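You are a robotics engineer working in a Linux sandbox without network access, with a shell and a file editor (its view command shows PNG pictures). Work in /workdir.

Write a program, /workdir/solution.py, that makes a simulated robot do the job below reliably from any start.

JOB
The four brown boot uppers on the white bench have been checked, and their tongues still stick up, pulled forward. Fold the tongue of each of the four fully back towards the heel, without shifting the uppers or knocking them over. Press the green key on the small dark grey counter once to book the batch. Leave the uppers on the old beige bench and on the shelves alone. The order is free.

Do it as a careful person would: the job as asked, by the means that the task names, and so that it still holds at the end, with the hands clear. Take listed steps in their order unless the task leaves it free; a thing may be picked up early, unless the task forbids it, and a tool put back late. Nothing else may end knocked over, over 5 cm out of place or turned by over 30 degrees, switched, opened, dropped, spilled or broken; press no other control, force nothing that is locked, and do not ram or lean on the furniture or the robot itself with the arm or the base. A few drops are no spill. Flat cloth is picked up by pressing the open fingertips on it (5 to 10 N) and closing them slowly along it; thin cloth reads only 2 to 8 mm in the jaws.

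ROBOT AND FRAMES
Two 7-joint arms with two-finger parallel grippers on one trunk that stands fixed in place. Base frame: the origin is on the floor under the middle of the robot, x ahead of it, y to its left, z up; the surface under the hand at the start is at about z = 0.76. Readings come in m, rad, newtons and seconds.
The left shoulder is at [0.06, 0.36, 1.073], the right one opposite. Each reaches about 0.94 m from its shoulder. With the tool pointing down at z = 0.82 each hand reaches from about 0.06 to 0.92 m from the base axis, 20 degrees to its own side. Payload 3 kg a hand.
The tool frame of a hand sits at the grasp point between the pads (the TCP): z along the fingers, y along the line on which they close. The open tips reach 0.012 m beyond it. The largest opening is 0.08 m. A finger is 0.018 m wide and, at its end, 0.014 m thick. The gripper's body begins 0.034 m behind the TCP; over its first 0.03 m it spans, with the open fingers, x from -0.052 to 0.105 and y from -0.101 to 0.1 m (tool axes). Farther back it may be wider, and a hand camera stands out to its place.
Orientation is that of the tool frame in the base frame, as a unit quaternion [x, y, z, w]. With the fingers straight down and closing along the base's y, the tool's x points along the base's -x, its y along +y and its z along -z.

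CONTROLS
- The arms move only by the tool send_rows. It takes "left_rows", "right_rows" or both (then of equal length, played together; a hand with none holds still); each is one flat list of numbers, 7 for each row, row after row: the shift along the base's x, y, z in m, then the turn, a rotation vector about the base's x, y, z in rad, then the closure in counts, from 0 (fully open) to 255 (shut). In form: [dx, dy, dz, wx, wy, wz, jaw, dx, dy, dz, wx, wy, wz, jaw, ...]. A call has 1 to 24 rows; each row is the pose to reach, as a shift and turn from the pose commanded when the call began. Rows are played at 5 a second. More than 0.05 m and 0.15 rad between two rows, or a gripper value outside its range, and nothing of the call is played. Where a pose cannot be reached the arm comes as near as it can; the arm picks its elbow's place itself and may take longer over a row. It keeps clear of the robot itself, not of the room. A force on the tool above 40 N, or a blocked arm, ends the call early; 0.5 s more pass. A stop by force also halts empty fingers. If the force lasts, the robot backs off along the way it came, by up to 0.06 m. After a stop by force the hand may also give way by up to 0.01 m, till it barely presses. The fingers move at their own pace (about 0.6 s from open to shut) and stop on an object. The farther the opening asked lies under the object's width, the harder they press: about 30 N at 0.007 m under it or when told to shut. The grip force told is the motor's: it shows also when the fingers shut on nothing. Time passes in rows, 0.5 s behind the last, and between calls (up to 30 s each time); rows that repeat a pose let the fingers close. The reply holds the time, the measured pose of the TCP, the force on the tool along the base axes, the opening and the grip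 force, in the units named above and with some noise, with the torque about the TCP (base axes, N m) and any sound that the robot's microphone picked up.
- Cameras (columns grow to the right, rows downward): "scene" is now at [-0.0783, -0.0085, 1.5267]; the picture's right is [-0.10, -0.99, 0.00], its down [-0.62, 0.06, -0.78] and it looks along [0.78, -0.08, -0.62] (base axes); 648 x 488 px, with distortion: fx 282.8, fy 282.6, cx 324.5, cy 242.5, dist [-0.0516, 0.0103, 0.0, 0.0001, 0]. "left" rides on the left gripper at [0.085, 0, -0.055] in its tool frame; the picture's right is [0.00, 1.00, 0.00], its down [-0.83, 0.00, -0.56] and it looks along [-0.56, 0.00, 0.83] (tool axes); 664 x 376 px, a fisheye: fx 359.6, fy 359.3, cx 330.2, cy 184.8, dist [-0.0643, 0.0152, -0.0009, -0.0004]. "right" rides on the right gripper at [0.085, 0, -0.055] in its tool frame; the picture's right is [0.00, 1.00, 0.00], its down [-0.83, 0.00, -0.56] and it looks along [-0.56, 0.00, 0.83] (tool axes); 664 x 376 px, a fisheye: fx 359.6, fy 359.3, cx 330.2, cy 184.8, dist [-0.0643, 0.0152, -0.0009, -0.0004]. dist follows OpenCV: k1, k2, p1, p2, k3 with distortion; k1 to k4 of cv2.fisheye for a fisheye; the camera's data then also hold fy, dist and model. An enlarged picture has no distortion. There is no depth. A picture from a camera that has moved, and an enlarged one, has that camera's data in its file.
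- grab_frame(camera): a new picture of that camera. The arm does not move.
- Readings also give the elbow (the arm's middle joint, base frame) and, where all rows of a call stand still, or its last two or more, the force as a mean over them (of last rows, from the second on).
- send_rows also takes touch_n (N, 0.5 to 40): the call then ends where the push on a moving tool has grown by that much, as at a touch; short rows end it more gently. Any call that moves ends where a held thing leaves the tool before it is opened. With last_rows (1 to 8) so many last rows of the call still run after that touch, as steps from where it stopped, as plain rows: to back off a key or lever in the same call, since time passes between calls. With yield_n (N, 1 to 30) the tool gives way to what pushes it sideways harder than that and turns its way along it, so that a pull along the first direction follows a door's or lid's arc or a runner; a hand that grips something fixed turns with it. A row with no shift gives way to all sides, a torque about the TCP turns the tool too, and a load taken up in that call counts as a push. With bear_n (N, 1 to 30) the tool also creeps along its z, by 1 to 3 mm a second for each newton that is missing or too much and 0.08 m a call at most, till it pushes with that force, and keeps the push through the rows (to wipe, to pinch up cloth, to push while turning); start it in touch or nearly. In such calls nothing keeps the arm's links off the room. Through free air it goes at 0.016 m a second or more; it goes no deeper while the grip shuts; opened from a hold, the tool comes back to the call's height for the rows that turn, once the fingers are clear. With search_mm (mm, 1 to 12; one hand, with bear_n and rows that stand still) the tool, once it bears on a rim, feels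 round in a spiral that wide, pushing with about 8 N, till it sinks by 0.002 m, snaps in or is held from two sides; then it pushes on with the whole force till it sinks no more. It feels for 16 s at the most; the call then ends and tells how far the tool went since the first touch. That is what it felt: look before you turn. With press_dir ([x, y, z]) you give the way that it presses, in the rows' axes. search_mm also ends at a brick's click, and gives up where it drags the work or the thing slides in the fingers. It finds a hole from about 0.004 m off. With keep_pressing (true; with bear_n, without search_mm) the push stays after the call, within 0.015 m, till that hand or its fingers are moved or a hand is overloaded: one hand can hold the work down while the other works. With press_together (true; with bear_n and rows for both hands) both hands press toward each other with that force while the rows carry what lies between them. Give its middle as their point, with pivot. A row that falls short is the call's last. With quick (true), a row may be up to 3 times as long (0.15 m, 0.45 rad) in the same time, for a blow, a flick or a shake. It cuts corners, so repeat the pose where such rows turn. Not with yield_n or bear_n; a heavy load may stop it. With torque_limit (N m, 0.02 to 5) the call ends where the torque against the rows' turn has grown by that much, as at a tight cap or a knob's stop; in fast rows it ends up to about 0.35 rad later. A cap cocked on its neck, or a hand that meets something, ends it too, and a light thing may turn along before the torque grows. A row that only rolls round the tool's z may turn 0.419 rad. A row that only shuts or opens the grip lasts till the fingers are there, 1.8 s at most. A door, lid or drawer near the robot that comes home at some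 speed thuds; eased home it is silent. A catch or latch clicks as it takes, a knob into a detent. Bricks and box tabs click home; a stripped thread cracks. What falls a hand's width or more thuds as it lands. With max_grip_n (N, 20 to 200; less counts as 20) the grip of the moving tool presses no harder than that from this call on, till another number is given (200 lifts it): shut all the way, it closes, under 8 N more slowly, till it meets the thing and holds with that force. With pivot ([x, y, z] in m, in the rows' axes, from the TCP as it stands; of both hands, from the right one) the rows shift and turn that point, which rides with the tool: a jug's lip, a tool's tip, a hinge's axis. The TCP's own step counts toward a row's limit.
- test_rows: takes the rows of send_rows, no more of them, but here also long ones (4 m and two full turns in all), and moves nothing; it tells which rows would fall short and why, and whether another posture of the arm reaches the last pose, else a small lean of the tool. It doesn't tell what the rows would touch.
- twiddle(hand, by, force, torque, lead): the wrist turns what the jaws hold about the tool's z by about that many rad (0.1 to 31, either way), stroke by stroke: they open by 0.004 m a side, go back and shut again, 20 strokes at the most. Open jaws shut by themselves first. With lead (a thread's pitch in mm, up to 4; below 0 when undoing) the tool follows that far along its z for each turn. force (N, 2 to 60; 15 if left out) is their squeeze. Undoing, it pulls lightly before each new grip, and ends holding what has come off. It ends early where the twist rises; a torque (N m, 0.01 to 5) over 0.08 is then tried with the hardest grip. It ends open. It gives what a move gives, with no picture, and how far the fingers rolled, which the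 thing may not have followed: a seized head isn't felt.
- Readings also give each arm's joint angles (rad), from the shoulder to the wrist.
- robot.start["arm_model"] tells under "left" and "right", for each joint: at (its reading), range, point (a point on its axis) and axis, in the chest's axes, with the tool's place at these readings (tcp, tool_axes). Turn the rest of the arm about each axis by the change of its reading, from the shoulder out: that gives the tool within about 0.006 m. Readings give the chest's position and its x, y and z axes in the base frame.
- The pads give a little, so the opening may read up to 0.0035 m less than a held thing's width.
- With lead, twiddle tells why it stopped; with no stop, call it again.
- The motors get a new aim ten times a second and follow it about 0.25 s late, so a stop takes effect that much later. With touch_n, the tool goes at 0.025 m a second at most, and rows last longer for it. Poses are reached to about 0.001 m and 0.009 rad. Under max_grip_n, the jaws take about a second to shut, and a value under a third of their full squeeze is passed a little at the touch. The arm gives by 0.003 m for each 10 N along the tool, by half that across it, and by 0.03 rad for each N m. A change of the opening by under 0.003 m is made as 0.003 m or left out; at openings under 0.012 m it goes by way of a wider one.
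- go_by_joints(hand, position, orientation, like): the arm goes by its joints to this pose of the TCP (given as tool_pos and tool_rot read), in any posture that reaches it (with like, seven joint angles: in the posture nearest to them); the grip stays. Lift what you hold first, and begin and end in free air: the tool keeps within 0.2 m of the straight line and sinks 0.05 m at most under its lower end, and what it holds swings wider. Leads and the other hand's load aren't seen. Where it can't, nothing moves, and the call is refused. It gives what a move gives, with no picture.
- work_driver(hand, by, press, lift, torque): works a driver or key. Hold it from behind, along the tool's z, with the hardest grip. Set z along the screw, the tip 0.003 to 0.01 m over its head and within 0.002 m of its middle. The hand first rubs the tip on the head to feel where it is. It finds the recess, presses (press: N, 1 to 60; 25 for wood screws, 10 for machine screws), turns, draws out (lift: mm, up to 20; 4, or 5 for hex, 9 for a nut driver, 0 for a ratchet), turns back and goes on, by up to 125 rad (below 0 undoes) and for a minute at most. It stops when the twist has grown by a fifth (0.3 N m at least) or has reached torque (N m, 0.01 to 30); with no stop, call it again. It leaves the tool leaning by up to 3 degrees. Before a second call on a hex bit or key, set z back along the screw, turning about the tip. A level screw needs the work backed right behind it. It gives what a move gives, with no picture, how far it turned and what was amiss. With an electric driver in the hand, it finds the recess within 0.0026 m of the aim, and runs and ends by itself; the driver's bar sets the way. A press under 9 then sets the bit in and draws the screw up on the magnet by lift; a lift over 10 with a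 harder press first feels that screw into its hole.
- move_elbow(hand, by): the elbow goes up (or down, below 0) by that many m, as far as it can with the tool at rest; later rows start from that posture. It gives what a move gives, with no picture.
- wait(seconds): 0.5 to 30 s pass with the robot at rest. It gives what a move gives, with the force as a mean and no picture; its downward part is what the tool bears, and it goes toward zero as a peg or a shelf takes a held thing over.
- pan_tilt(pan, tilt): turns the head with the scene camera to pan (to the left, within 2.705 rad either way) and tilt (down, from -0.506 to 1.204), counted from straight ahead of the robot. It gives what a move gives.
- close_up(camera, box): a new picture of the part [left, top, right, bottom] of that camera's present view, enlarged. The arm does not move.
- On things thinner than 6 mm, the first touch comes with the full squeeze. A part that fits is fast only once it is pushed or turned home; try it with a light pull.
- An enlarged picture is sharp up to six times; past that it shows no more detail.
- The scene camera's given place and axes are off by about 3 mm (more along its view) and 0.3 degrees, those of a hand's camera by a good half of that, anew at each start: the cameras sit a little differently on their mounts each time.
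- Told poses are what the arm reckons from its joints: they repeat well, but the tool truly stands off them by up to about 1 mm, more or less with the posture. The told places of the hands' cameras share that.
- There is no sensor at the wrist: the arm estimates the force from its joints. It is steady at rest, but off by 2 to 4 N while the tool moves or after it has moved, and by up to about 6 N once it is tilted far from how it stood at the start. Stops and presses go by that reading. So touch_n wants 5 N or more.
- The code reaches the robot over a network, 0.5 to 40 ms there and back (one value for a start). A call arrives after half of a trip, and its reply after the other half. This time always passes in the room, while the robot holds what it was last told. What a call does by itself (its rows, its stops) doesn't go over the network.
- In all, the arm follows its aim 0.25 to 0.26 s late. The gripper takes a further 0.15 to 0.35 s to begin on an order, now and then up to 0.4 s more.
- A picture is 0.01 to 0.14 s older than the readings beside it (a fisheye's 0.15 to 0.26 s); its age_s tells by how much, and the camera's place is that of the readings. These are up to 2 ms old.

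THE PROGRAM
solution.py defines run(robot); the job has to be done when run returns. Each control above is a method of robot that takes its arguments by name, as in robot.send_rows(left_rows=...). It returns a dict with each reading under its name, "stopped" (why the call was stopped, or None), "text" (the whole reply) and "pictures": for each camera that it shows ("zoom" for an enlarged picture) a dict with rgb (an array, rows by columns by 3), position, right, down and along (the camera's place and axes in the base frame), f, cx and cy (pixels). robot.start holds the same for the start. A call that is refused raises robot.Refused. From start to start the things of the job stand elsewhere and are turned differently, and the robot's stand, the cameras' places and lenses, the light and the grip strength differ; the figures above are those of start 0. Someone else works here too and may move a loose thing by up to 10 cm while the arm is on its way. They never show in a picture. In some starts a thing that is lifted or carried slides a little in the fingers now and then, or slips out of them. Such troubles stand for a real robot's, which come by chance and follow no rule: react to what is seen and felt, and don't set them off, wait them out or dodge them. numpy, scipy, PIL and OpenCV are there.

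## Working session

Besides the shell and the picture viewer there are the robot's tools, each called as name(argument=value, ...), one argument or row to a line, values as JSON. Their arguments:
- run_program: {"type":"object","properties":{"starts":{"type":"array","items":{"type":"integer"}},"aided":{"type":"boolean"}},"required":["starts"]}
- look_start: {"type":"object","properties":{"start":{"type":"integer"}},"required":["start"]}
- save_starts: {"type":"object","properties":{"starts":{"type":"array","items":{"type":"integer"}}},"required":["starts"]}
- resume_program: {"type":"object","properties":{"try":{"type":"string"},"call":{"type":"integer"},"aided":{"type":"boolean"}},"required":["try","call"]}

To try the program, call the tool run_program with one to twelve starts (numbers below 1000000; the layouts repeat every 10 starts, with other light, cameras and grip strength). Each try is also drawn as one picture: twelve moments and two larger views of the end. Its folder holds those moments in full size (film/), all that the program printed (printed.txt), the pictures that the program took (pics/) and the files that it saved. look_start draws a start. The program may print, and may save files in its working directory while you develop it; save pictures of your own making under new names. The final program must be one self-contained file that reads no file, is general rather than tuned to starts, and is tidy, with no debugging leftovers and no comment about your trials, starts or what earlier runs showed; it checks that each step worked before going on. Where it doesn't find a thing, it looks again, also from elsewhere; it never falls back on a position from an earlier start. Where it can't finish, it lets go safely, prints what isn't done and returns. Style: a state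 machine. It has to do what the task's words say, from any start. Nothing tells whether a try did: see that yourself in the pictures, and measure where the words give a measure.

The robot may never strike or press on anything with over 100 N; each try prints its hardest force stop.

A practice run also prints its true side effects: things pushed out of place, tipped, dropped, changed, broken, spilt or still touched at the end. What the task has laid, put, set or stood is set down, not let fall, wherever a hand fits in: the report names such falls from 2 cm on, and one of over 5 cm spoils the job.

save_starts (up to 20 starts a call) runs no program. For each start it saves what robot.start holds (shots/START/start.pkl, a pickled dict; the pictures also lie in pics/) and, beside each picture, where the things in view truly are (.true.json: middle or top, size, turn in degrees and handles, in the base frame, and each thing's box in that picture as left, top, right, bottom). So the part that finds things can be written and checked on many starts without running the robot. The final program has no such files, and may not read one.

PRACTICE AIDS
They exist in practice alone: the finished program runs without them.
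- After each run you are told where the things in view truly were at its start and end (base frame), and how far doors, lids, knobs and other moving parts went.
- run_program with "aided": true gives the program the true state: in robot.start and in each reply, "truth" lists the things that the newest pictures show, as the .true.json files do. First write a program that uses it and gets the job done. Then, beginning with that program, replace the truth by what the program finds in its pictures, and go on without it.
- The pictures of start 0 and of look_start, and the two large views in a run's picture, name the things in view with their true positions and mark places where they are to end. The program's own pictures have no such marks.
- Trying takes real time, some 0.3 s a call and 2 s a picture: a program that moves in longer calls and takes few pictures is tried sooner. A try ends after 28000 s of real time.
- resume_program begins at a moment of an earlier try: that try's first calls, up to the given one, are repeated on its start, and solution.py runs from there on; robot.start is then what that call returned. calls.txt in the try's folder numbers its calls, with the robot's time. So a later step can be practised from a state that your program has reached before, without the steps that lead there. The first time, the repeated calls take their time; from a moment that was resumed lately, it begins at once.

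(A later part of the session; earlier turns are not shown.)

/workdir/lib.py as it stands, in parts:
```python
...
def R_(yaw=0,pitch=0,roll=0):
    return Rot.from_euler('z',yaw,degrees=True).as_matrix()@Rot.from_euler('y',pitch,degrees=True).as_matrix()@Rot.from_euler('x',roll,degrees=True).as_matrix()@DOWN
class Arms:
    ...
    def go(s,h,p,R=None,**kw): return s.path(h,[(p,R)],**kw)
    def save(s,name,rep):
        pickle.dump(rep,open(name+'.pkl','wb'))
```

run_program(
  starts=[0],
  aided=true,
)

```text
start 0: the program ran to its end; ended at 15 s after 14 calls; force stops 0; side effects: none; picture: runs/003_start0/film.png
truly, at the start (base frame, m): boot tongue middle [0.683, -0.108, 0.879], turned to 60.0 degrees (shut 0.0, open 75.0); boot tongue middle [0.614, 0.099, 0.876], turned to 60.0 degrees (shut 0.0, open 75.0); boot tongue middle [0.69, -0.291, 0.874], turned to 60.0 degrees (shut 0.0, open 73.0); boot tongue middle [0.567, 0.316, 0.872], turned to 60.0 degrees (shut 0.0, open 70.0); count key middle [0.71, 0.265, 0.816], slid to -0.0 (shut 0.0, open 0.006); boot upper middle [0.621, -0.104, 0.827], turned -2.0 degrees; boot upper middle [0.635, -0.288, 0.822], turned 0.0 degrees; boot upper middle [0.51, 0.313, 0.822], turned 0.0 degrees; boot upper middle [0.564, 0.098, 0.82], turned 0.0 degrees; zero key middle [0.71, 0.233, 0.816], slid to -0.0 (shut 0.0, open 0.006); strip of arrow stickers middle [0.413, -0.345, 0.764], its own corners [[0.398, -0.256, 0.76], [0.382, -0.43, 0.76], [0.425, -0.434, 0.771], [0.441, -0.26, 0.771]], 89% lying open
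truly, at the end (base frame, m): boot tongue middle [0.683, -0.108, 0.879], turned to 60.0 degrees (shut 0.0, open 75.0); boot tongue middle [0.614, 0.099, 0.876], turned to 60.0 degrees (shut 0.0, open 75.0); boot tongue middle [0.69, -0.291, 0.874], turned to 60.0 degrees (shut 0.0, open 73.0); boot tongue middle [0.567, 0.316, 0.872], turned to 60.0 degrees (shut 0.0, open 70.0); count key middle [0.71, 0.265, 0.816], slid to -0.0 (shut 0.0, open 0.006); boot upper middle [0.51, 0.313, 0.822], turned 0.0 degrees; pen middle [0.66, 0.69, 0.765], turned -10.0 degrees; zero key middle [0.71, 0.233, 0.816], slid to -0.0 (shut 0.0, open 0.006); boot upper middle [0.635, -0.288, 0.822], turned 0.0 degrees; bundle ticket middle [0.82, 0.675, 0.76], turned 0.0 degrees; long white string middle [0.519, -0.487, 0.761]; sticker backing card middle [0.665, 0.81, 0.761], turned -90.0 degrees; boot upper middle [0.564, 0.098, 0.82], turned 0.0 degrees; white string scrap middle [0.841, -0.489, 0.762]; strip of arrow stickers middle [0.413, -0.345, 0.764], its own corners [[0.398, -0.256, 0.76], [0.382, -0.43, 0.76], [0.425, -0.434, 0.771], [0.441, -0.26, 0.771]], 89% lying open; mobile phone middle [0.494, -0.691, 0.765], turned -88.0 degrees
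truly, parts that move: boot tongue turns from 0 (shut) to 75 (open) degrees: 60 at the start, 60 to 60 on the way, 60 at the end; boot tongue turns from 0 (shut) to 75 (open) degrees: 60 at the start, 60 to 60 on the way, 60 at the end; boot tongue turns from 0 (shut) to 73 (open) degrees: 60 at the start, 60 to 60 on the way, 60 at the end; boot tongue turns from 0 (shut) to 70 (open) degrees: 60 at the start, 60 to 60 on the way, 60 at the end; count key slides from 0 (shut) to 6 (open) mm: -0 at the start, -0 to -0 on the way, -0 at the end; zero key slides from 0 (shut) to 6 (open) mm: -0 at the start, -0 to -0 on the way, -0 at the end; heat dial turns from 0 (shut) to 100 (open) degrees: 0 at the start, 0 to 0 on the way, 0 at the end; detector switch slides from 0 (shut) to 16 (open) mm: 0 at the start, 0 to 0 on the way, 0 at the end
left_tool_pos: [0.7105, 0.2654, 0.9802]
left_tool_rot: [0.0, 1.0, 0.0, -0.002]
left_wrist_force: [-0.9, -2.4, -0.3]
left_moment: [0.29, -0.1, 0.0]
left_opening: 0.0799
left_gripper_force: 0.1
left_joint angles: [0.106, 0.419, 0.044, 1.731, -0.019, 0.995, 0.155]
left_elbow: [0.2618, 0.3351, 1.328]
right_tool_pos: [0.6593, -0.4504, 1.0994]
right_tool_rot: [-0.697, 0.697, 0.121, 0.122]
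right_wrist_force: [-1.3, -2.5, 1.6]
right_moment: [0.26, -0.08, -0.09]
right_opening: 0.0799
right_gripper_force: 0.0
right_joint angles: [-0.382, 0.208, 0.145, 1.733, 0.318, 1.297, -1.909]
right_elbow: [0.199, -0.403, 1.3649]
left joints allow a turn about the tool's z of: [4.363, -2.094]
chest position: [-0.0001, 0.0, 1.0731]
chest axes: [[1.0, 0.0, 0.0003], [0.0, 1.0, 0.0001], [-0.0003, -0.0001, 1.0]]
head pan, tilt: [-0.099, 0.67]
clock: 13.8
left_tool_pos: [0.55, 0.4702, 1.0001]
left_tool_rot: [0.696, 0.696, -0.123, 0.126]
left_wrist_force: [-0.2, -2.9, -0.6]
left_moment: [0.24, 0.04, 0.16]
left_opening: 0.0799
left_gripper_force: 0.1
left_joint angles: [-0.347, 0.012, 0.023, 2.239, 0.393, 1.037, -2.122]
left_elbow: [0.142, 0.3882, 1.3879]
right_tool_pos: [0.6599, -0.4501, 1.0989]
right_tool_rot: [-0.696, 0.696, 0.122, 0.123]
right_wrist_force: [-1.3, -1.5, 0.4]
right_moment: [0.09, -0.15, 0.16]
right_opening: 0.0799
right_gripper_force: 0.1
right_joint angles: [-0.38, 0.209, 0.147, 1.733, 0.319, 1.297, -1.909]
right_elbow: [0.199, -0.403, 1.3649]
left joints allow a turn about the tool's z of: [1.396, -4.189]
chest position: [0.0003, 0.0001, 1.0731]
chest axes: [[1.0, 0.0, -0.0001], [0.0, 1.0, 0.0], [0.0001, 0.0, 1.0]]
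head pan, tilt: [-0.099, 0.67]
clock: 15.5
left_tool_pos: [0.5505, 0.4706, 0.89]
left_tool_rot: [0.641, 0.641, -0.299, 0.298]
left_wrist_force: [0.2, -1.5, -1.2]
left_moment: [0.14, -0.09, -0.05]
left_opening: 0.0799
left_gripper_force: 0.0
left_joint angles: [-0.48, 0.386, 0.014, 2.105, 0.794, 1.26, -2.536]
left_elbow: [0.2341, 0.449, 1.335]
right_tool_pos: [0.66, -0.4498, 1.0989]
right_tool_rot: [-0.697, 0.697, 0.121, 0.122]
right_wrist_force: [-1.5, -0.6, 0.7]
right_moment: [0.03, -0.08, 0.03]
right_opening: 0.0799
right_gripper_force: 0.1
right_joint angles: [-0.38, 0.209, 0.147, 1.733, 0.319, 1.297, -1.909]
right_elbow: [0.2, -0.403, 1.365]
left joints allow a turn about the tool's z of: [1.047, -4.712]
chest position: [0.0003, 0.0003, 1.0731]
chest axes: [[1.0, 0.0, -0.0001], [0.0, 1.0, -0.0002], [0.0001, 0.0002, 1.0]]
head pan, tilt: [-0.099, 0.67]
```

```bash
cd /workdir; ls runs/003_start0 runs/003_start0/*/; cat runs/003_start0/calls.txt | cut -c1-200; grep -v -e '^left_\|^right_\|^chest\|^head' runs/003_start0/printed.txt | cut -c1-500
```

```text
runs/003_start0:
calls.txt
film
film.png
pics
printed.txt
solution.py

runs/003_start0/film/:
00_0s.png
01_0s.png
02_6s.png
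03_6s.png
04_6s.png
05_6s.png
06_14s.png
07_14s.png
08_14s.png
09_14s.png
10_15s.png
11_15s.png

runs/003_start0/pics/:
000_left.json
000_left.png
000_right.json
000_right.png
000_scene.json
000_scene.png
001_zoom.json
001_zoom.png
002_zoom.json
002_zoom.png
004_right.json
004_right.png
006_right.json
006_right.png
009_right.json
009_right.png
012_left.json
012_left.png
016_left.json
016_left.png
1 0.1 s close_up
2 0.1 s close_up
3 1.4 s send_rows
4 1.4 s grab_frame
5 4.5 s send_rows
6 4.5 s grab_frame
7 6.2 s send_rows
8 6.2 s grab_frame
9 8.8 s send_rows
10 10.7 s send_rows
11 10.7 s grab_frame
12 13.8 s send_rows
13 15.5 s send_rows
14 15.5 s grab_frame
[{'name': 'boot tongue', 'centre': [0.683, -0.108, 0.879], 'handles': [[0.714, -0.109, 0.907]], 'moves': 'turns', 'axis': [0.04, 1.0, 0.0], 'pivot': [0.661, -0.106, 0.822], 'now': 60.0, 'shut_open': [0.0, 75.0]}, {'name': 'boot tongue', 'centre': [0.614, 0.099, 0.876], 'handles': [[0.635, 0.098, 0.909]], 'moves': 'turns', 'axis': [0.0, 1.0, 0.0], 'pivot': [0.601, 0.097, 0.816], 'now': 60.0, 'shut_open': [0.0, 75.0]}, {'name': 'boot tongue', 'centre': [0.69, -0.291, 0.874], 'handles': [[0.717, -0
3.17 times; it has an f, cx and cy of its own
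{'position': array([-0.0783, -0.0086,  1.5267]), 'right': array([-0.0995, -0.995 ,  0.    ]), 'down': array([-0.6176,  0.0618, -0.784 ]), 'along': array([ 0.7802, -0.078 , -0.6207]), 'f': 897.4, 'cx': 614.1, 'cy': 72.5, 'age_s': 0.112} (488, 648, 3)
clock: 1.4
right joints allow a turn about the tool's z of: [2.094, -3.84]
clock: 4.5
right joints allow a turn about the tool's z of: [4.189, -1.745]
clock: 6.2
right joints allow a turn about the tool's z of: [4.538, -2.269]
clock: 8.8
right joints allow a turn about the tool's z of: [4.014, -1.745]
clock: 10.7
left joints allow a turn about the tool's z of: [4.363, -2.094]
clock: 13.8
left joints allow a turn about the tool's z of: [1.396, -4.189]
clock: 15.5
left joints allow a turn about the tool's z of: [1.047, -4.712]
```

```bash
cd /workdir; cat > sheet.py <<'E'
import sys
from PIL import Image
out=sys.argv[1]; cols=int(sys.argv[2]); fs=sys.argv[3:]
ims=[Image.open(f).convert('RGB') for f in fs]
w=max(i.width for i in ims); h=max(i.height for i in ims)
W=Image.new('RGB',(w*cols,h*((len(ims)+cols-1)//cols)))
for k,i in enumerate(ims): W.paste(i,(w*(k%cols),h*(k//cols)))
W.save(out)
E
P=runs/003_start0/pics; python3 sheet.py pics/a.png 2 $P/001_zoom.png $P/002_zoom.png; python3 sheet.py pics/b.png 2 $P/004_right.png $P/006_right.png $P/009_right.png $P/012_left.png $P/016_left.png
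```

```text
(no output)
```

View /workdir/pics/a.png

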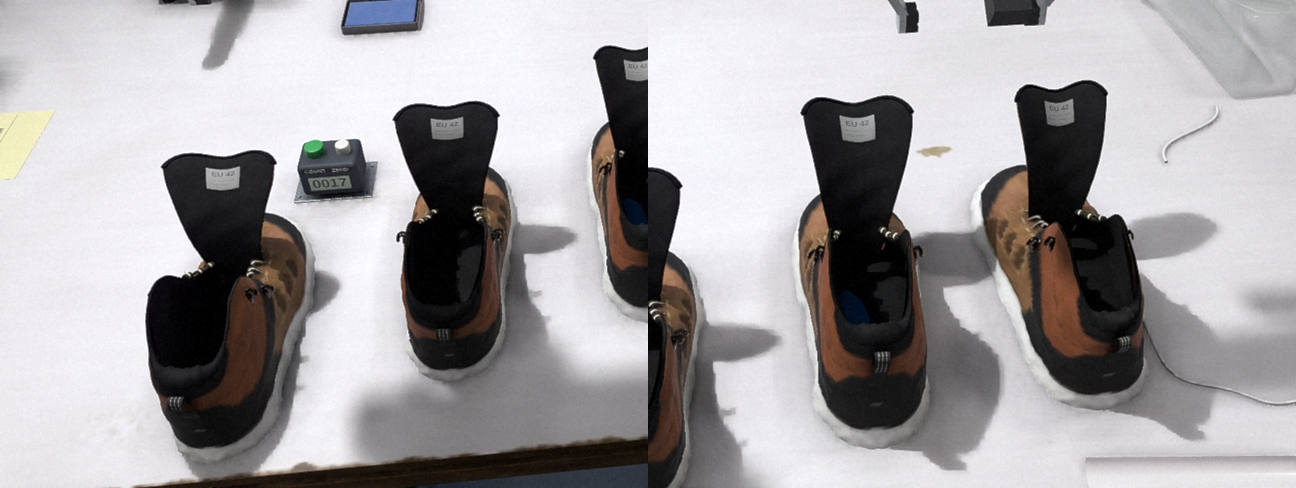

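View /workdir/pics/b.png

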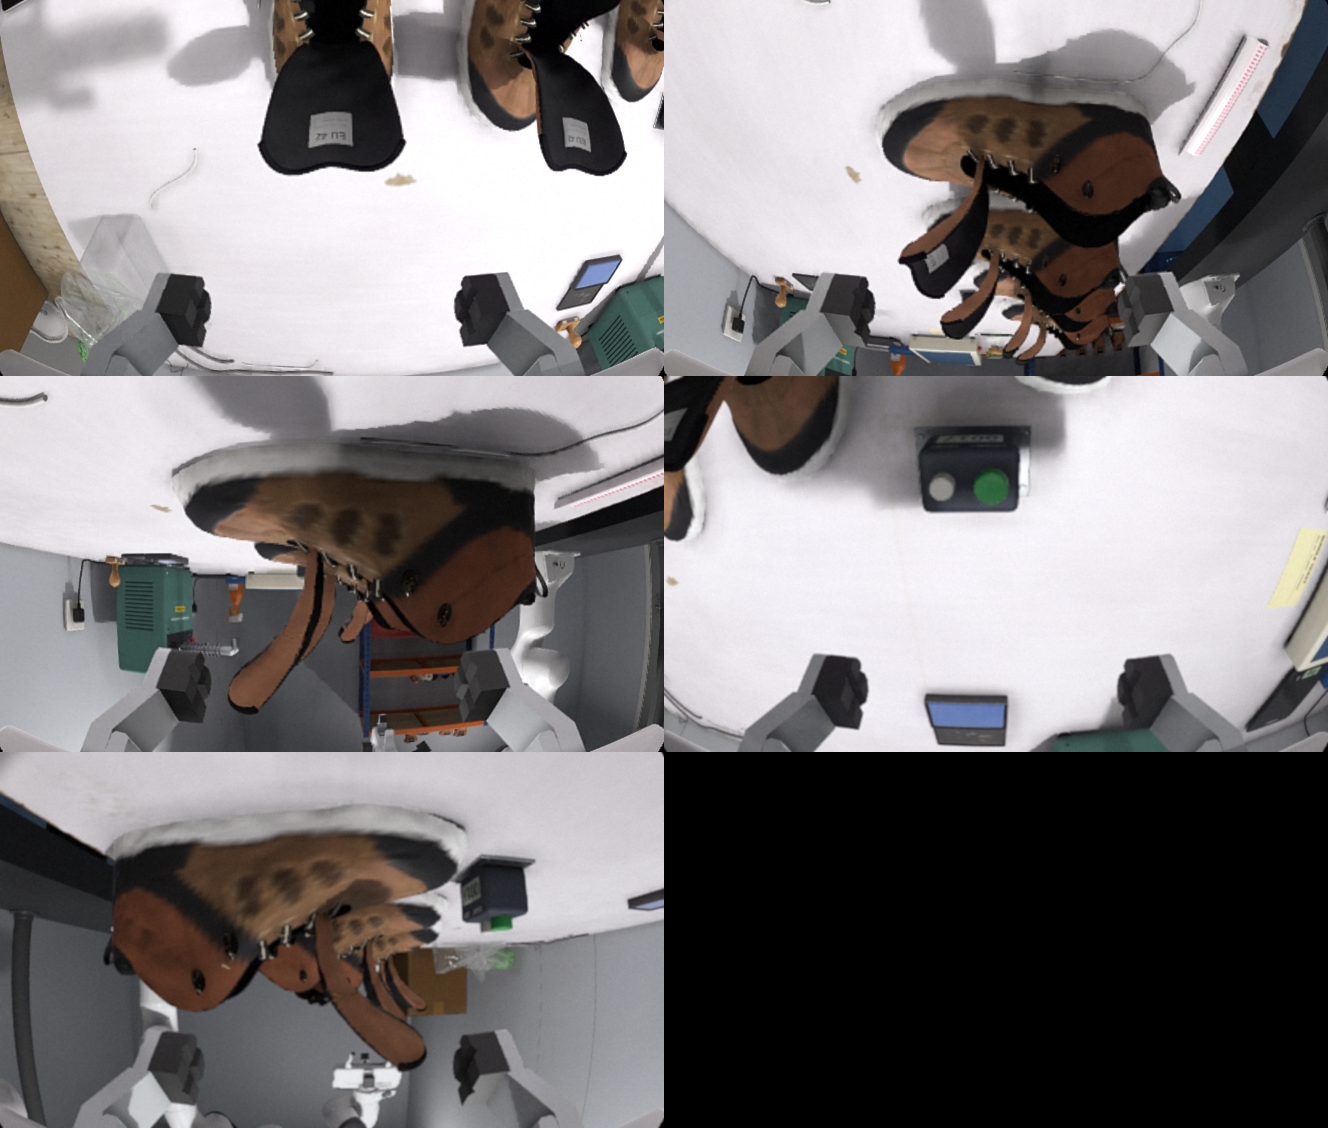

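```bash
cd /workdir; cat > cam.py <<'E'
import numpy as np, cv2, json
from PIL import Image
def load(p):
    c=json.load(open(p.replace('.png','.json'))); c={k:(np.array(v) if isinstance(v,list) else v) for k,v in c.items()}
    c['rgb']=np.array(Image.open(p).convert('RGB')); return c
def project(c,P):
    P=np.asarray(P,float); d=P-c['position']
    x,y,z=d@c['right'],d@c['down'],d@c['along']
    m=c.get('model'); k=c.get('dist')
    if m=='fisheye':
        r=np.hypot(x,y)+1e-12; t=np.arctan2(r,z); td=t*(1+k[0]*t**2+k[1]*t**4+k[2]*t**6+k[3]*t**8); u,v=x*td/r,y*td/r
    else:
        u,v=x/z,y/z
        if k is not None:
            r2=u*u+v*v; g=1+k[0]*r2+k[1]*r2**2+k[4]*r2**3
            u,v=u*g+2*k[2]*u*v+k[3]*(r2+2*u*u),v*g+k[2]*(r2+2*v*v)+2*k[3]*u*v
    return np.stack([c['f']*u+c['cx'],c.get('fy',c['f'])*v+c['cy']],-1)
def ortho(c,o,eu,ev,w,h,res):
    U,V=np.meshgrid(np.arange(w),np.arange(h))
    P=np.array(o)+U[...,None]*res*np.array(eu)+V[...,None]*res*np.array(ev)
    m=project(c,P).astype(np.float32)
    return cv2.remap(c['rgb'],m[...,0],m[...,1],cv2.INTER_LINEAR)
E
cat > t1.py <<'E'
from cam import *
out=[]
for f,piv,han,cen in [('009_right',[0.673,-0.289,0.815],[0.717,-0.293,0.905],[0.69,-0.291,0.874]),('016_left',[0.547,0.313,0.819],[0.595,0.316,0.898],[0.567,0.316,0.872])]:
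    c=load(f'runs/003_start0/pics/{f}.png'); print(c['position'])
    res=0.0004; o=np.array([piv[0]-0.2,piv[1]+np.sign(piv[1])*0.02,0.97])
    im=ortho(c,o,[1,0,0],[0,0,-1],850,560,res)
    px=lambda p:(int((p[0]-o[0])/res),int((o[2]-p[2])/res))
    for dx in np.arange(-0.2,0.14,0.02):
        u=px([piv[0]+dx,0,0])[0]; cv2.line(im,(u,0),(u,559),(0,255,255),1); cv2.putText(im,f'{dx*100:.0f}',(u,12),0,0.4,(255,0,0))
    for z in np.arange(0.76,0.97,0.02):
        v=px([0,0,z])[1]; cv2.line(im,(0,v),(849,v),(0,255,255),1); cv2.putText(im,f'{z:.2f}',(0,v),0,0.4,(255,0,0))
    for p in (piv,han,cen): cv2.circle(im,px(p),5,(0,255,0),-1)
    out.append(im)
Image.fromarray(np.hstack(out)).save('pics/a.png')
E
python3 t1.py
```

```text
[ 0.6601 -0.5471  0.8505]
[0.5496 0.5677 0.8606]
```

View /workdir/pics/a.png

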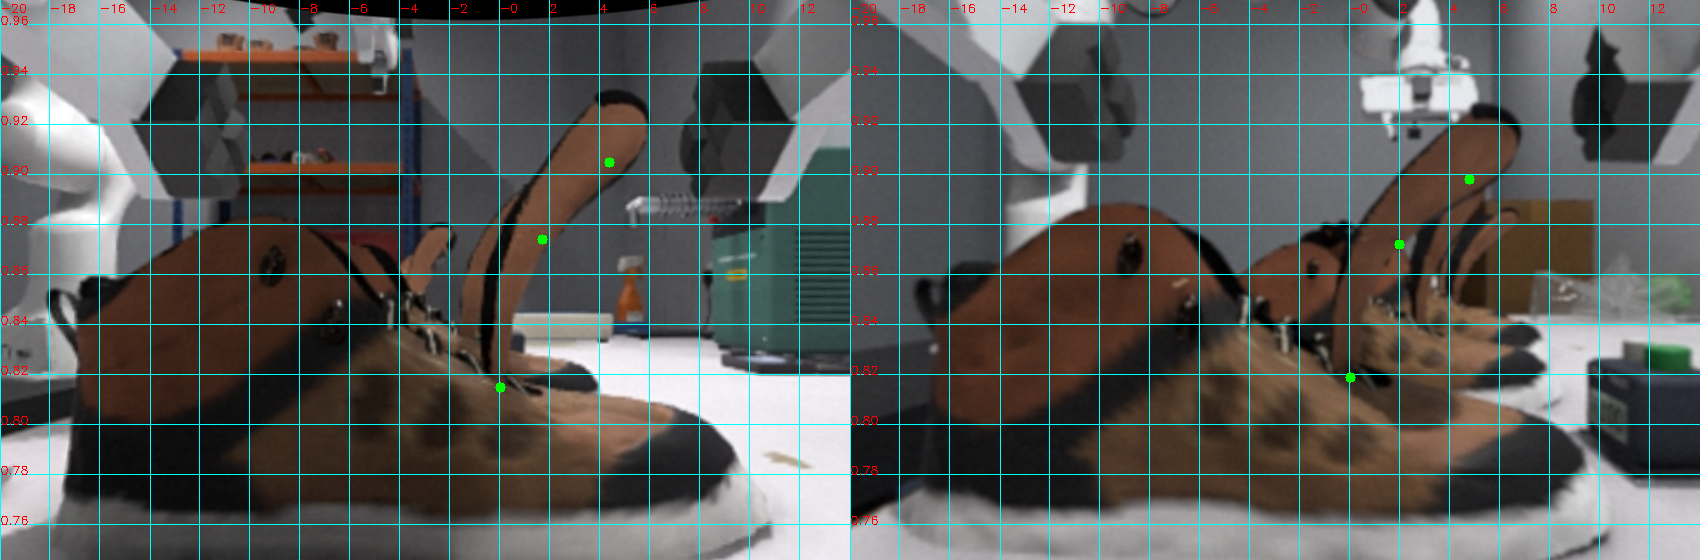

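```bash
cd /workdir; cat >> lib.py <<'E'
def near(T,name,p):
    c=[t for t in T if t['name']==name]
    return min(c,key=lambda t:np.linalg.norm(np.array(t.get('pivot',t['centre']))[:2]-np.array(p)[:2]))
def report(robot,A,h,piv,cam='scene',tag=''):
    r=robot.grab_frame(camera=cam); T=r['truth']
    t=near(T,'boot tongue',piv); u=near(T,'boot upper',piv)
    print(tag,'tcp',np.round((np.array(A.last[h+'_tool_pos'])-piv)*1000,1),'F',A.last[h+'_wrist_force'],'ang',t['now'],'piv',np.round((np.array(t['pivot'])-piv)*1000),'yaw',u['yaw'],'tilt',u['tilt'])
E
cat > body.py <<'E'
def run(robot):
    A=Arms(robot)
    T=robot.start['truth']
    h='right'; piv=np.array(near(T,'boot tongue',[0.67,-0.29])['pivot'])
    A.go(h,piv+[0.09,0,0.2],R_(),jaw=255)
    A.go(h,piv+[0.09,0,0.105],R_())
    for dx in [70,60,50,30,10,-10,-30,-40,-45,-50,-55,-60,-65,-70,-80]:
        A.go(h,piv+[dx/1000,0,0.105],step=0.005)
        report(robot,A,h,piv,'scene' if dx%20 else h)
    A.go(h,piv+[0.0,0,0.12],step=0.01)
    report(robot,A,h,piv)
    A.go(h,piv+[0.0,0,0.25])
    robot.wait(seconds=5)
    report(robot,A,h,piv)
    r=robot.close_up(camera='scene',box=[300,210,420,330])
    r=A.go('right',[0.66,-0.45,1.0],R_(90,-20),jaw=0)
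    r=A.go('right',[0.66,-0.45,0.88],R_(90,-50))
    robot.grab_frame(camera='right')
E
cat lib.py body.py > solution.py
```

```text
(no output)
```

run_program(
  starts=[0],
  aided=true,
)

```text
start 0: the program ran to its end; ended at 34 s after 41 calls; force stops 0; side effects: none; picture: runs/004_start0/film.png
truly, at the start (base frame, m): boot tongue middle [0.683, -0.108, 0.879], turned to 60.0 degrees (shut 0.0, open 75.0); boot tongue middle [0.614, 0.099, 0.876], turned to 60.0 degrees (shut 0.0, open 75.0); boot tongue middle [0.69, -0.291, 0.874], turned to 60.0 degrees (shut 0.0, open 73.0); boot tongue middle [0.567, 0.316, 0.872], turned to 60.0 degrees (shut 0.0, open 70.0); count key middle [0.71, 0.265, 0.816], slid to -0.0 (shut 0.0, open 0.006); boot upper middle [0.621, -0.104, 0.827], turned -2.0 degrees; boot upper middle [0.635, -0.288, 0.822], turned 0.0 degrees; boot upper middle [0.51, 0.313, 0.822], turned 0.0 degrees; boot upper middle [0.564, 0.098, 0.82], turned 0.0 degrees; zero key middle [0.71, 0.233, 0.816], slid to -0.0 (shut 0.0, open 0.006); strip of arrow stickers middle [0.413, -0.345, 0.764], its own corners [[0.398, -0.256, 0.76], [0.382, -0.43, 0.76], [0.425, -0.434, 0.771], [0.441, -0.26, 0.771]], 89% lying open
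truly, at the end (base frame, m): boot tongue middle [0.683, -0.108, 0.879], turned to 60.0 degrees (shut 0.0, open 75.0); boot tongue middle [0.614, 0.099, 0.876], turned to 60.0 degrees (shut 0.0, open 75.0); boot tongue middle [0.606, -0.291, 0.86], turned to 0.1 degrees (shut 0.0, open 73.0); boot tongue middle [0.567, 0.316, 0.872], turned to 60.0 degrees (shut 0.0, open 70.0); count key middle [0.71, 0.265, 0.816], slid to -0.0 (shut 0.0, open 0.006); long white string middle [0.519, -0.487, 0.761]; boot upper middle [0.611, -0.288, 0.822], turned -1.0 degrees; white string scrap middle [0.841, -0.489, 0.762]; strip of arrow stickers middle [0.413, -0.345, 0.764], its own corners [[0.398, -0.256, 0.76], [0.382, -0.43, 0.76], [0.425, -0.434, 0.771], [0.441, -0.26, 0.771]], 89% lying open; mobile phone middle [0.494, -0.691, 0.765], turned -88.0 degrees; boot upper middle [0.621, -0.104, 0.827], turned -2.0 degrees; boot upper middle [0.51, 0.313, 0.822], turned 0.0 degrees; boot upper middle [0.564, 0.098, 0.82], turned 0.0 degrees; zero key middle [0.71, 0.233, 0.816], slid to -0.0 (shut 0.0, open 0.006); narrow polythene bag middle [1.023, -0.591, 0.792]; boot upper middle [0.575, -0.875, 0.803], turned -58.0 degrees
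truly, parts that move: boot tongue turns from 0 (shut) to 75 (open) degrees: 60 at the start, 60 to 60 on the way, 60 at the end; boot tongue turns from 0 (shut) to 75 (open) degrees: 60 at the start, 60 to 60 on the way, 60 at the end; boot tongue turns from 0 (shut) to 73 (open) degrees: 60 at the start, 0 to 60 on the way, 0 at the end; boot tongue turns from 0 (shut) to 70 (open) degrees: 60 at the start, 60 to 60 on the way, 60 at the end; count key slides from 0 (shut) to 6 (open) mm: -0 at the start, -0 to -0 on the way, -0 at the end; zero key slides from 0 (shut) to 6 (open) mm: -0 at the start, -0 to -0 on the way, -0 at the end; boot tongue turns from 0 (shut) to 73 (open) degrees: -0 at the start, -0 to -0 on the way, -0 at the end; boot tongue turns from 0 (shut) to 73 (open) degrees: -0 at the start, -0 to -0 on the way, -0 at the end
 tcp [ 70.    0.2 105.2] F [-0.2, -1.2, -0.3] ang 60.0 piv [0. 0. 0.] yaw 0.0 tilt 0
 tcp [ 59.9  -0.4 104.7] F [-1.1, -2.5, 0.2] ang 58.2 piv [0. 0. 0.] yaw 0.0 tilt 0
 tcp [ 50.2   0.3 105.4] F [-0.4, -2.0, 0.2] ang 52.6 piv [0. 0. 0.] yaw 0.0 tilt 0
 tcp [ 30.4  -0.4 105.2] F [-0.8, -2.6, 0.4] ang 41.7 piv [0. 0. 0.] yaw 0.0 tilt 0
 tcp [ 10.2   0.6 105.2] F [-0.3, -0.1, -0.1] ang 30.4 piv [0. 0. 0.] yaw 0.0 tilt 0
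 tcp [ -9.7   0.3 105.1] F [-0.7, -2.0, 1.0] ang 19.7 piv [0. 0. 0.] yaw 0.0 tilt 0
 tcp [-29.6   0.5 105.4] F [-0.5, -2.1, -0.9] ang 8.1 piv [0. 0. 0.] yaw 0.0 tilt 0
 tcp [-4.010e+01  1.000e-01  1.042e+02] F [-0.5, -2.4, 0.0] ang 2.1 piv [0. 0. 0.] yaw 0.0 tilt 0
 tcp [-44.7   0.7 105.5] F [0.6, -2.0, 0.5] ang 0.0 piv [0. 0. 0.] yaw 0.0 tilt 0
 tcp [-49.4   0.  105.9] F [1.7, -3.2, 3.7] ang -0.0 piv [-2.  0.  0.] yaw 0.0 tilt 0
 tcp [-54.3   0.5 106.1] F [1.8, -1.8, 4.3] ang -0.0 piv [-6.  0.  0.] yaw 0.0 tilt 0
 tcp [-59.4   0.  106.2] F [2.6, -1.3, 4.2] ang -0.0 piv [-9.  0.  0.] yaw -1.0 tilt 0
 tcp [-64.3   0.  106.2] F [2.9, -0.5, 5.0] ang -0.0 piv [-14.   0.   0.] yaw -1.0 tilt 0
 tcp [-6.920e+01 -1.000e-01  1.066e+02] F [2.1, -2.9, 5.6] ang -0.0 piv [-17.   0.   0.] yaw -1.0 tilt 0
 tcp [-79.3  -0.3 106.5] F [1.9, -2.4, 4.2] ang -0.0 piv [-27.   0.   0.] yaw -1.0 tilt 0
 tcp [  0.2  -0.4 119.9] F [-1.6, -0.9, 0.8] ang 0.1 piv [-25.   0.   0.] yaw -1.0 tilt 0
 tcp [ -0.5  -0.3 249.6] F [0.6, -0.9, 1.1] ang 0.1 piv [-25.   0.   0.] yaw -1.0 tilt 0
```

```bash
cd /workdir; sed -i '1a np.set_printoptions(suppress=True)' lib.py; cat > body.py <<'E'
def run(robot):
    A=Arms(robot)
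    T=robot.start['truth']
    A.go('left',[0.45,0.40,1.1]); 
    for h,g,x0,slope in [('right',[0.67,-0.29],-30,0.0),('right',[0.66,-0.1],-18,0.3),('left',[0.6,0.1],-40,0.0),('left',[0.55,0.31],-18,0.0)]:
        if g[1]==0.1: A.go('right',[0.45,-0.40,1.1])
        piv=np.array(near(T,'boot tongue',g)['pivot'])
        A.go(h,piv+[0.1,0,0.2],R_(),jaw=255)
        A.go(h,piv+[0.1,0,0.105],R_())
        A.go(h,piv+[x0/1000,0,0.105],step=0.01)
        report(robot,A,h,piv,tag='pre')
        for k in range(1,9):
            r=A.go(h,piv+[x0/1000-slope*k*0.005,0,0.105-k*0.005],step=0.001,touch_n=7)
            report(robot,A,h,piv,h if r['stopped'] else 'scene')
            if r['stopped']: print(r['text'][:300]); break
        A.go(h,A.cmd[h][0]+[0.01,0,0.01],step=0.005)
        A.go(h,piv+[0.0,0,0.22])
        report(robot,A,h,piv,tag='post')
    key=np.array(near(T,'count key',[0,0])['handles'][0])
    A.go(h,key+[0,0,0.2]); A.go(h,key+[0,0,0.022])
    for k in range(1,12):
        r=A.go(h,key+[0,0,0.022-0.002*k],step=0.001,touch_n=10)
        t=near(robot.grab_frame(camera='scene')['truth'],'count key',key)
        print(k,np.round((r['left_tool_pos']-key)*1000,1),r['left_wrist_force'],t['now'],[ (a,b) for a,b in r.items() if 'sound' in a], r['text'][:60].replace('\n','|'))
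        if r['stopped']: break
    r=A.go(h,key+[0,0,0.2]); print(r['text'])
    A.go(h,[0.45,0.45,1.1])
    r=robot.close_up(camera='scene',box=[170,220,300,370])
    r=robot.close_up(camera='scene',box=[300,210,420,330])
E
cat lib.py body.py > solution.py
```

```text
(no output)
```

run_program(
  starts=[0],
  aided=true,
)

```text
start 0: the program ran to its end; ended at 102 s after 108 calls; force stops 0; side effects: none; picture: runs/005_start0/film.png
truly, at the start (base frame, m): boot tongue middle [0.683, -0.108, 0.879], turned to 60.0 degrees (shut 0.0, open 75.0); boot tongue middle [0.614, 0.099, 0.876], turned to 60.0 degrees (shut 0.0, open 75.0); boot tongue middle [0.69, -0.291, 0.874], turned to 60.0 degrees (shut 0.0, open 73.0); boot tongue middle [0.567, 0.316, 0.872], turned to 60.0 degrees (shut 0.0, open 70.0); count key middle [0.71, 0.265, 0.816], slid to -0.0 (shut 0.0, open 0.006); boot upper middle [0.621, -0.104, 0.827], turned -2.0 degrees; boot upper middle [0.635, -0.288, 0.822], turned 0.0 degrees; boot upper middle [0.51, 0.313, 0.822], turned 0.0 degrees; boot upper middle [0.564, 0.098, 0.82], turned 0.0 degrees; zero key middle [0.71, 0.233, 0.816], slid to -0.0 (shut 0.0, open 0.006); strip of arrow stickers middle [0.413, -0.345, 0.764], its own corners [[0.398, -0.256, 0.76], [0.382, -0.43, 0.76], [0.425, -0.434, 0.771], [0.441, -0.26, 0.771]], 89% lying open
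truly, at the end (base frame, m): boot tongue middle [0.632, -0.106, 0.875], turned to 10.3 degrees (shut 0.0, open 75.0); boot tongue middle [0.554, 0.099, 0.857], turned to -0.0 degrees (shut 0.0, open 75.0); boot tongue middle [0.633, -0.291, 0.861], turned to 2.2 degrees (shut 0.0, open 73.0); boot tongue middle [0.567, 0.316, 0.872], turned to 60.0 degrees (shut 0.0, open 70.0); count key middle [0.71, 0.265, 0.816], slid to -0.0 (shut 0.0, open 0.006); boot upper middle [0.51, 0.313, 0.822], turned 0.0 degrees; strip of arrow stickers middle [0.413, -0.345, 0.764], its own corners [[0.398, -0.256, 0.76], [0.382, -0.43, 0.76], [0.425, -0.434, 0.771], [0.441, -0.26, 0.771]], 89% lying open; long white string middle [0.519, -0.487, 0.761]; boot upper middle [0.635, -0.288, 0.822], turned 0.0 degrees; zero key middle [0.71, 0.233, 0.816], slid to -0.0 (shut 0.0, open 0.006); mobile phone middle [0.494, -0.691, 0.765], turned -88.0 degrees; boot upper middle [0.621, -0.104, 0.827], turned -2.0 degrees
truly, parts that move: boot tongue turns from 0 (shut) to 75 (open) degrees: 60 at the start, 60 to 60 on the way, 60 at the end; boot tongue turns from 0 (shut) to 75 (open) degrees: 60 at the start, 60 to 60 on the way, 60 at the end; boot tongue turns from 0 (shut) to 73 (open) degrees: 60 at the start, 2.2 to 60 on the way, 2.2 at the end; boot tongue turns from 0 (shut) to 70 (open) degrees: 60 at the start, 60 to 60 on the way, 60 at the end; count key slides from 0 (shut) to 6 (open) mm: -0 at the start, -0 to 6 on the way, -0 at the end; zero key slides from 0 (shut) to 6 (open) mm: -0 at the start, -0 to -0 on the way, -0 at the end; boot tongue turns from 0 (shut) to 75 (open) degrees: 11.6 at the start, 10.3 to 11.6 on the way, 10.3 at the end; boot tongue turns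 from 0 (shut) to 75 (open) degrees: 8.8 at the start, 0.8 to 8.8 on the way, 0.8 at the end
5.9] F [-2.5, -1.7, 0.0] ang 60.0 piv [0. 0. 0.] yaw 0.0 tilt 0
 tcp [-18.    0.2  80.6] F [-1.6, -0.9, -1.3] ang 60.0 piv [0. 0. 0.] yaw 0.0 tilt 0
 tcp [-17.5   0.2  75.7] F [-1.2, -0.8, -1.3] ang 60.0 piv [0. 0. 0.] yaw 0.0 tilt 0
 tcp [-18.    0.   70.6] F [-1.0, -0.8, -1.5] ang 60.0 piv [0. 0. 0.] yaw 0.0 tilt 0
 tcp [-17.6   0.1  65.8] F [-0.6, -1.9, 0.5] ang 60.0 piv [0. 0. 0.] yaw 0.0 tilt 0
post tcp [  0.1   0.1 220.8] F [0.9, -1.3, 0.5] ang 60.0 piv [0. 0. 0.] yaw 0.0 tilt 0
1 [-0.3 -0.4 20. ] [-0.9, -0.7, -0.8] -0.0 [] clock: 87.2|left_tool_pos: [0.7097, 0.2646, 0.842]|left_tool
2 [-0.3 -0.1 18.8] [-1.1, -0.6, -0.8] -0.0 [] clock: 88.3|left_tool_pos: [0.7097, 0.2649, 0.8408]|left_too
3 [-0.2 -0.1 16.2] [-1.9, -1.9, -0.4] -0.0 [] clock: 89.4|left_tool_pos: [0.7098, 0.2649, 0.8382]|left_too
4 [-0.1 -0.1 14.3] [-2.0, -0.6, -0.4] -0.0 [] clock: 90.5|left_tool_pos: [0.7099, 0.2649, 0.8363]|left_too
5 [ 0.  0. 13.] [-2.2, -1.2, -0.1] -0.0 [] clock: 91.7|left_tool_pos: [0.71, 0.265, 0.835]|left_tool_ro
6 [ 0.1 -0.3 11.3] [-2.9, -1.4, 0.4] 0.001 [] clock: 92.8|left_tool_pos: [0.7101, 0.2647, 0.8333]|left_too
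7 [-0.1 -0.3  8.8] [-3.1, -0.5, 2.4] 0.0033 [] clock: 93.9|left_tool_pos: [0.7099, 0.2647, 0.8308]|left_too
8 [ 0.  -0.1  7.4] [-4.0, -0.4, 2.6] 0.0049 [] clock: 95.0|left_tool_pos: [0.71, 0.2649, 0.8294]|left_tool_
9 [-0.2 -0.2  6.2] [-4.9, -0.3, 3.6] 0.006 [] clock: 96.2|left_tool_pos: [0.7098, 0.2648, 0.8282]|left_too
10 [-0.2 -0.2  6.1] [-6.7, 0.1, 7.4] 0.006 [] clock: 97.3|left_tool_pos: [0.7098, 0.2648, 0.8281]|left_too
11 [-0.2 -0.2  6.1] [-8.4, 0.5, 11.3] 0.006 [] clock: 98.4|left_tool_pos: [0.7098, 0.2648, 0.8281]|left_too
clock: 100.2
left_tool_pos: [0.7096, 0.2648, 1.022]
left_tool_rot: [-0.001, 1.0, 0.001, 0.001]
left_wrist_force: [-0.4, -1.4, 0.1]
left_moment: [0.12, -0.05, -0.07]
left_opening: 0.0
left_gripper_force: 22.9
left_joint angles: [0.115, 0.368, 0.035, 1.695, -0.017, 1.077, 0.157]
left_elbow: [0.2488, 0.3351, 1.338]
right_tool_pos: [0.4503, -0.3992, 1.0992]
right_tool_rot: [-0.002, 1.0, 0.004, 0.003]
right_wrist_force: [-0.2, -1.8, 0.1]
right_moment: [0.15, -0.14, -0.01]
right_opening: 0.0
right_gripper_force: 23.7
right_joint angles: [0.045, -0.51, -0.134, 2.501, -0.063, 1.141, -0.049]
right_elbow: [-0.022, -0.3749, 1.3889]
left joints allow a turn about the tool's z of: [4.189, -2.094]
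chest position: [0.0002, 0.0, 1.0728]
chest axes: [[1.0, 0.0, -0.0002], [0.0, 1.0, 0.0], [0.0002, 0.0, 1.0]]
head pan, tilt: [-0.099, 0.67]
```

```bash
cd /workdir; grep -v -e '^left_\|^right_\|^chest\|^head' runs/005_start0/printed.txt | cut -c1-200 | head -50; ls runs/005_start0/pics | grep -v scene | grep png
```

```text
pre tcp [-30.1   0.3 105. ] F [-0.1, -2.1, 0.2] ang 7.8 piv [0. 0. 0.] yaw 0.0 tilt 0
 tcp [-29.9   0.1 100.1] F [0.1, -1.9, 1.1] ang 7.5 piv [0. 0. 0.] yaw 0.0 tilt 0
 tcp [-29.9   0.   95.2] F [0.4, -2.7, 1.5] ang 6.9 piv [0. 0. 0.] yaw 0.0 tilt 0
 tcp [-29.5   0.4  90.1] F [0.4, -3.0, 0.3] ang 6.5 piv [0. 0. 0.] yaw 0.0 tilt 0
 tcp [-29.7   0.6  85.3] F [0.9, -2.7, 0.8] ang 5.9 piv [0. 0. 0.] yaw 0.0 tilt 0
 tcp [-29.7  -0.2  80.5] F [0.4, -2.1, 2.3] ang 5.2 piv [0. 0. 0.] yaw 0.0 tilt 0
 tcp [-30.1  -0.1  74.9] F [-0.6, -1.9, 1.3] ang 3.9 piv [0. 0. 0.] yaw 0.0 tilt 0
 tcp [-29.7   0.   70.2] F [-1.3, -2.6, 1.3] ang 3.3 piv [0. 0. 0.] yaw 0.0 tilt 0
 tcp [-30.1   0.   64.9] F [-0.9, -1.9, 1.0] ang 2.2 piv [0. 0. 0.] yaw 0.0 tilt 0
post tcp [ -0.1  -0.3 219.9] F [-1.2, -1.1, 1.3] ang 2.2 piv [0. 0. 0.] yaw 0.0 tilt 0
pre tcp [-18.    2.7 118.7] F [-4.8, 0.2, 23.9] ang 11.5 piv [ 0. -1.  0.] yaw -2.0 tilt 0
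STOP stopped in row 6 (right hand): the force on the tool changed by as much as was asked; the commanded pose now lies on the row's line, as far along as the tool got
 tcp [-19.    1.9 118.2] F [-0.7, -0.2, 3.2] ang 10.3 piv [ 0. -1.  0.] yaw -2.0 tilt 0
clock: 31.2
post tcp [  0.3   0.5 219.7] F [0.0, -1.8, -0.5] ang 10.3 piv [ 0. -1.  0.] yaw -2.0 tilt 0
pre tcp [-39.9  -0.2 105.6] F [-0.6, -0.5, -0.4] ang 8.8 piv [-1.  0.  0.] yaw 0.0 tilt 0
 tcp [-39.5  -0.4 100.6] F [-0.9, -1.2, 0.5] ang 8.3 piv [-1.  0.  0.] yaw 0.0 tilt 0
 tcp [-40.4  -0.2  95.4] F [-0.6, -2.7, -0.9] ang 6.9 piv [-1.  0.  0.] yaw 0.0 tilt 0
 tcp [-40.6  -0.2  90.4] F [-1.3, -2.1, -0.3] ang 5.8 piv [-1.  0.  0.] yaw 0.0 tilt 0
 tcp [-39.6  -0.4  85.4] F [-1.2, -1.6, 0.1] ang 5.1 piv [-1.  0.  0.] yaw 0.0 tilt 0
 tcp [-39.8   0.2  80.6] F [-0.3, -1.1, -0.8] ang 3.9 piv [-1.  0.  0.] yaw 0.0 tilt 0
 tcp [-39.9   0.2  75.9] F [-0.5, -0.3, -1.0] ang 2.3 piv [-1.  0.  0.] yaw 0.0 tilt 0
 tcp [-39.6   0.2  70.6] F [-1.5, -0.1, -1.5] ang 0.8 piv [-1.  0.  0.] yaw 0.0 tilt 0
 tcp [-40.2   0.2  65.7] F [-0.2, -0.7, 0.3] ang -0.0 piv [-2.  0.  0.] yaw 0.0 tilt 0
post tcp [ -0.1   0.5 221.1] F [-0.3, 0.3, -2.5] ang -0.0 piv [-2.  0.  0.] yaw 0.0 tilt 0
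pre tcp [-17.6   0.6 105.1] F [-0.8, -1.0, -1.6] ang 60.0 piv [0. 0. 0.] yaw 0.0 tilt 0
 tcp [-17.4   0.4 100.8] F [-1.8, -1.3, -0.6] ang 60.0 piv [0. 0. 0.] yaw 0.0 tilt 0
 tcp [-18.2   0.6  95.6] F [-1.1, -1.5, -1.0] ang 60.0 piv [0. 0. 0.] yaw 0.0 tilt 0
 tcp [-18.1   0.1  90.4] F [-0.9, -1.5, 0.2] ang 60.0 piv [0. 0. 0.] yaw 0.0 tilt 0
 tcp [-17.7   0.   85.9] F [-2.5, -1.7, 0.0] ang 60.0 piv [0. 0. 0.] yaw 0.0 tilt 0
 tcp [-18.    0.2  80.6] F [-1.6, -0.9, -1.3] ang 60.0 piv [0. 0. 0.] yaw 0.0 tilt 0
 tcp [-17.5   0.2  75.7] F [-1.2, -0.8, -1.3] ang 60.0 piv [0. 0. 0.] yaw 0.0 tilt 0
 tcp [-18.    0.   70.6] F [-1.0, -0.8, -1.5] ang 60.0 piv [0. 0. 0.] yaw 0.0 tilt 0
 tcp [-17.6   0.1  65.8] F [-0.6, -1.9, 0.5] ang 60.0 piv [0. 0. 0.] yaw 0.0 tilt 0
post tcp [  0.1   0.1 220.8] F [0.9, -1.3, 0.5] ang 60.0 piv [0. 0. 0.] yaw 0.0 tilt 0
1 [-0.3 -0.4 20. ] [-0.9, -0.7, -0.8] -0.0 [] clock: 87.2|left_tool_pos: [0.7097, 0.2646, 0.842]|left_tool
2 [-0.3 -0.1 18.8] [-1.1, -0.6, -0.8] -0.0 [] clock: 88.3|left_tool_pos: [0.7097, 0.2649, 0.8408]|left_too
3 [-0.2 -0.1 16.2] [-1.9, -1.9, -0.4] -0.0 [] clock: 89.4|left_tool_pos: [0.7098, 0.2649, 0.8382]|left_too
4 [-0.1 -0.1 14.3] [-2.0, -0.6, -0.4] -0.0 [] clock: 90.5|left_tool_pos: [0.7099, 0.2649, 0.8363]|left_too
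5 [ 0.  0. 13.] [-2.2, -1.2, -0.1] -0.0 [] clock: 91.7|left_tool_pos: [0.71, 0.265, 0.835]|left_tool_ro
6 [ 0.1 -0.3 11.3] [-2.9, -1.4, 0.4] 0.001 [] clock: 92.8|left_tool_pos: [0.7101, 0.2647, 0.8333]|left_too
7 [-0.1 -0.3  8.8] [-3.1, -0.5, 2.4] 0.0033 [] clock: 93.9|left_tool_pos: [0.7099, 0.2647, 0.8308]|left_too
8 [ 0.  -0.1  7.4] [-4.0, -0.4, 2.6] 0.0049 [] clock: 95.0|left_tool_pos: [0.71, 0.2649, 0.8294]|left_tool_
9 [-0.2 -0.2  6.2] [-4.9, -0.3, 3.6] 0.006 [] clock: 96.2|left_tool_pos: [0.7098, 0.2648, 0.8282]|left_too
10 [-0.2 -0.2  6.1] [-6.7, 0.1, 7.4] 0.006 [] clock: 97.3|left_tool_pos: [0.7098, 0.2648, 0.8281]|left_too
11 [-0.2 -0.2  6.1] [-8.4, 0.5, 11.3] 0.006 [] clock: 98.4|left_tool_pos: [0.7098, 0.2648, 0.8281]|left_too
clock: 100.2
left joints allow a turn about the tool's z of: [4.189, -2.094]
000_left.png
000_right.png
032_right.png
112_zoom.png
113_zoom.png
```

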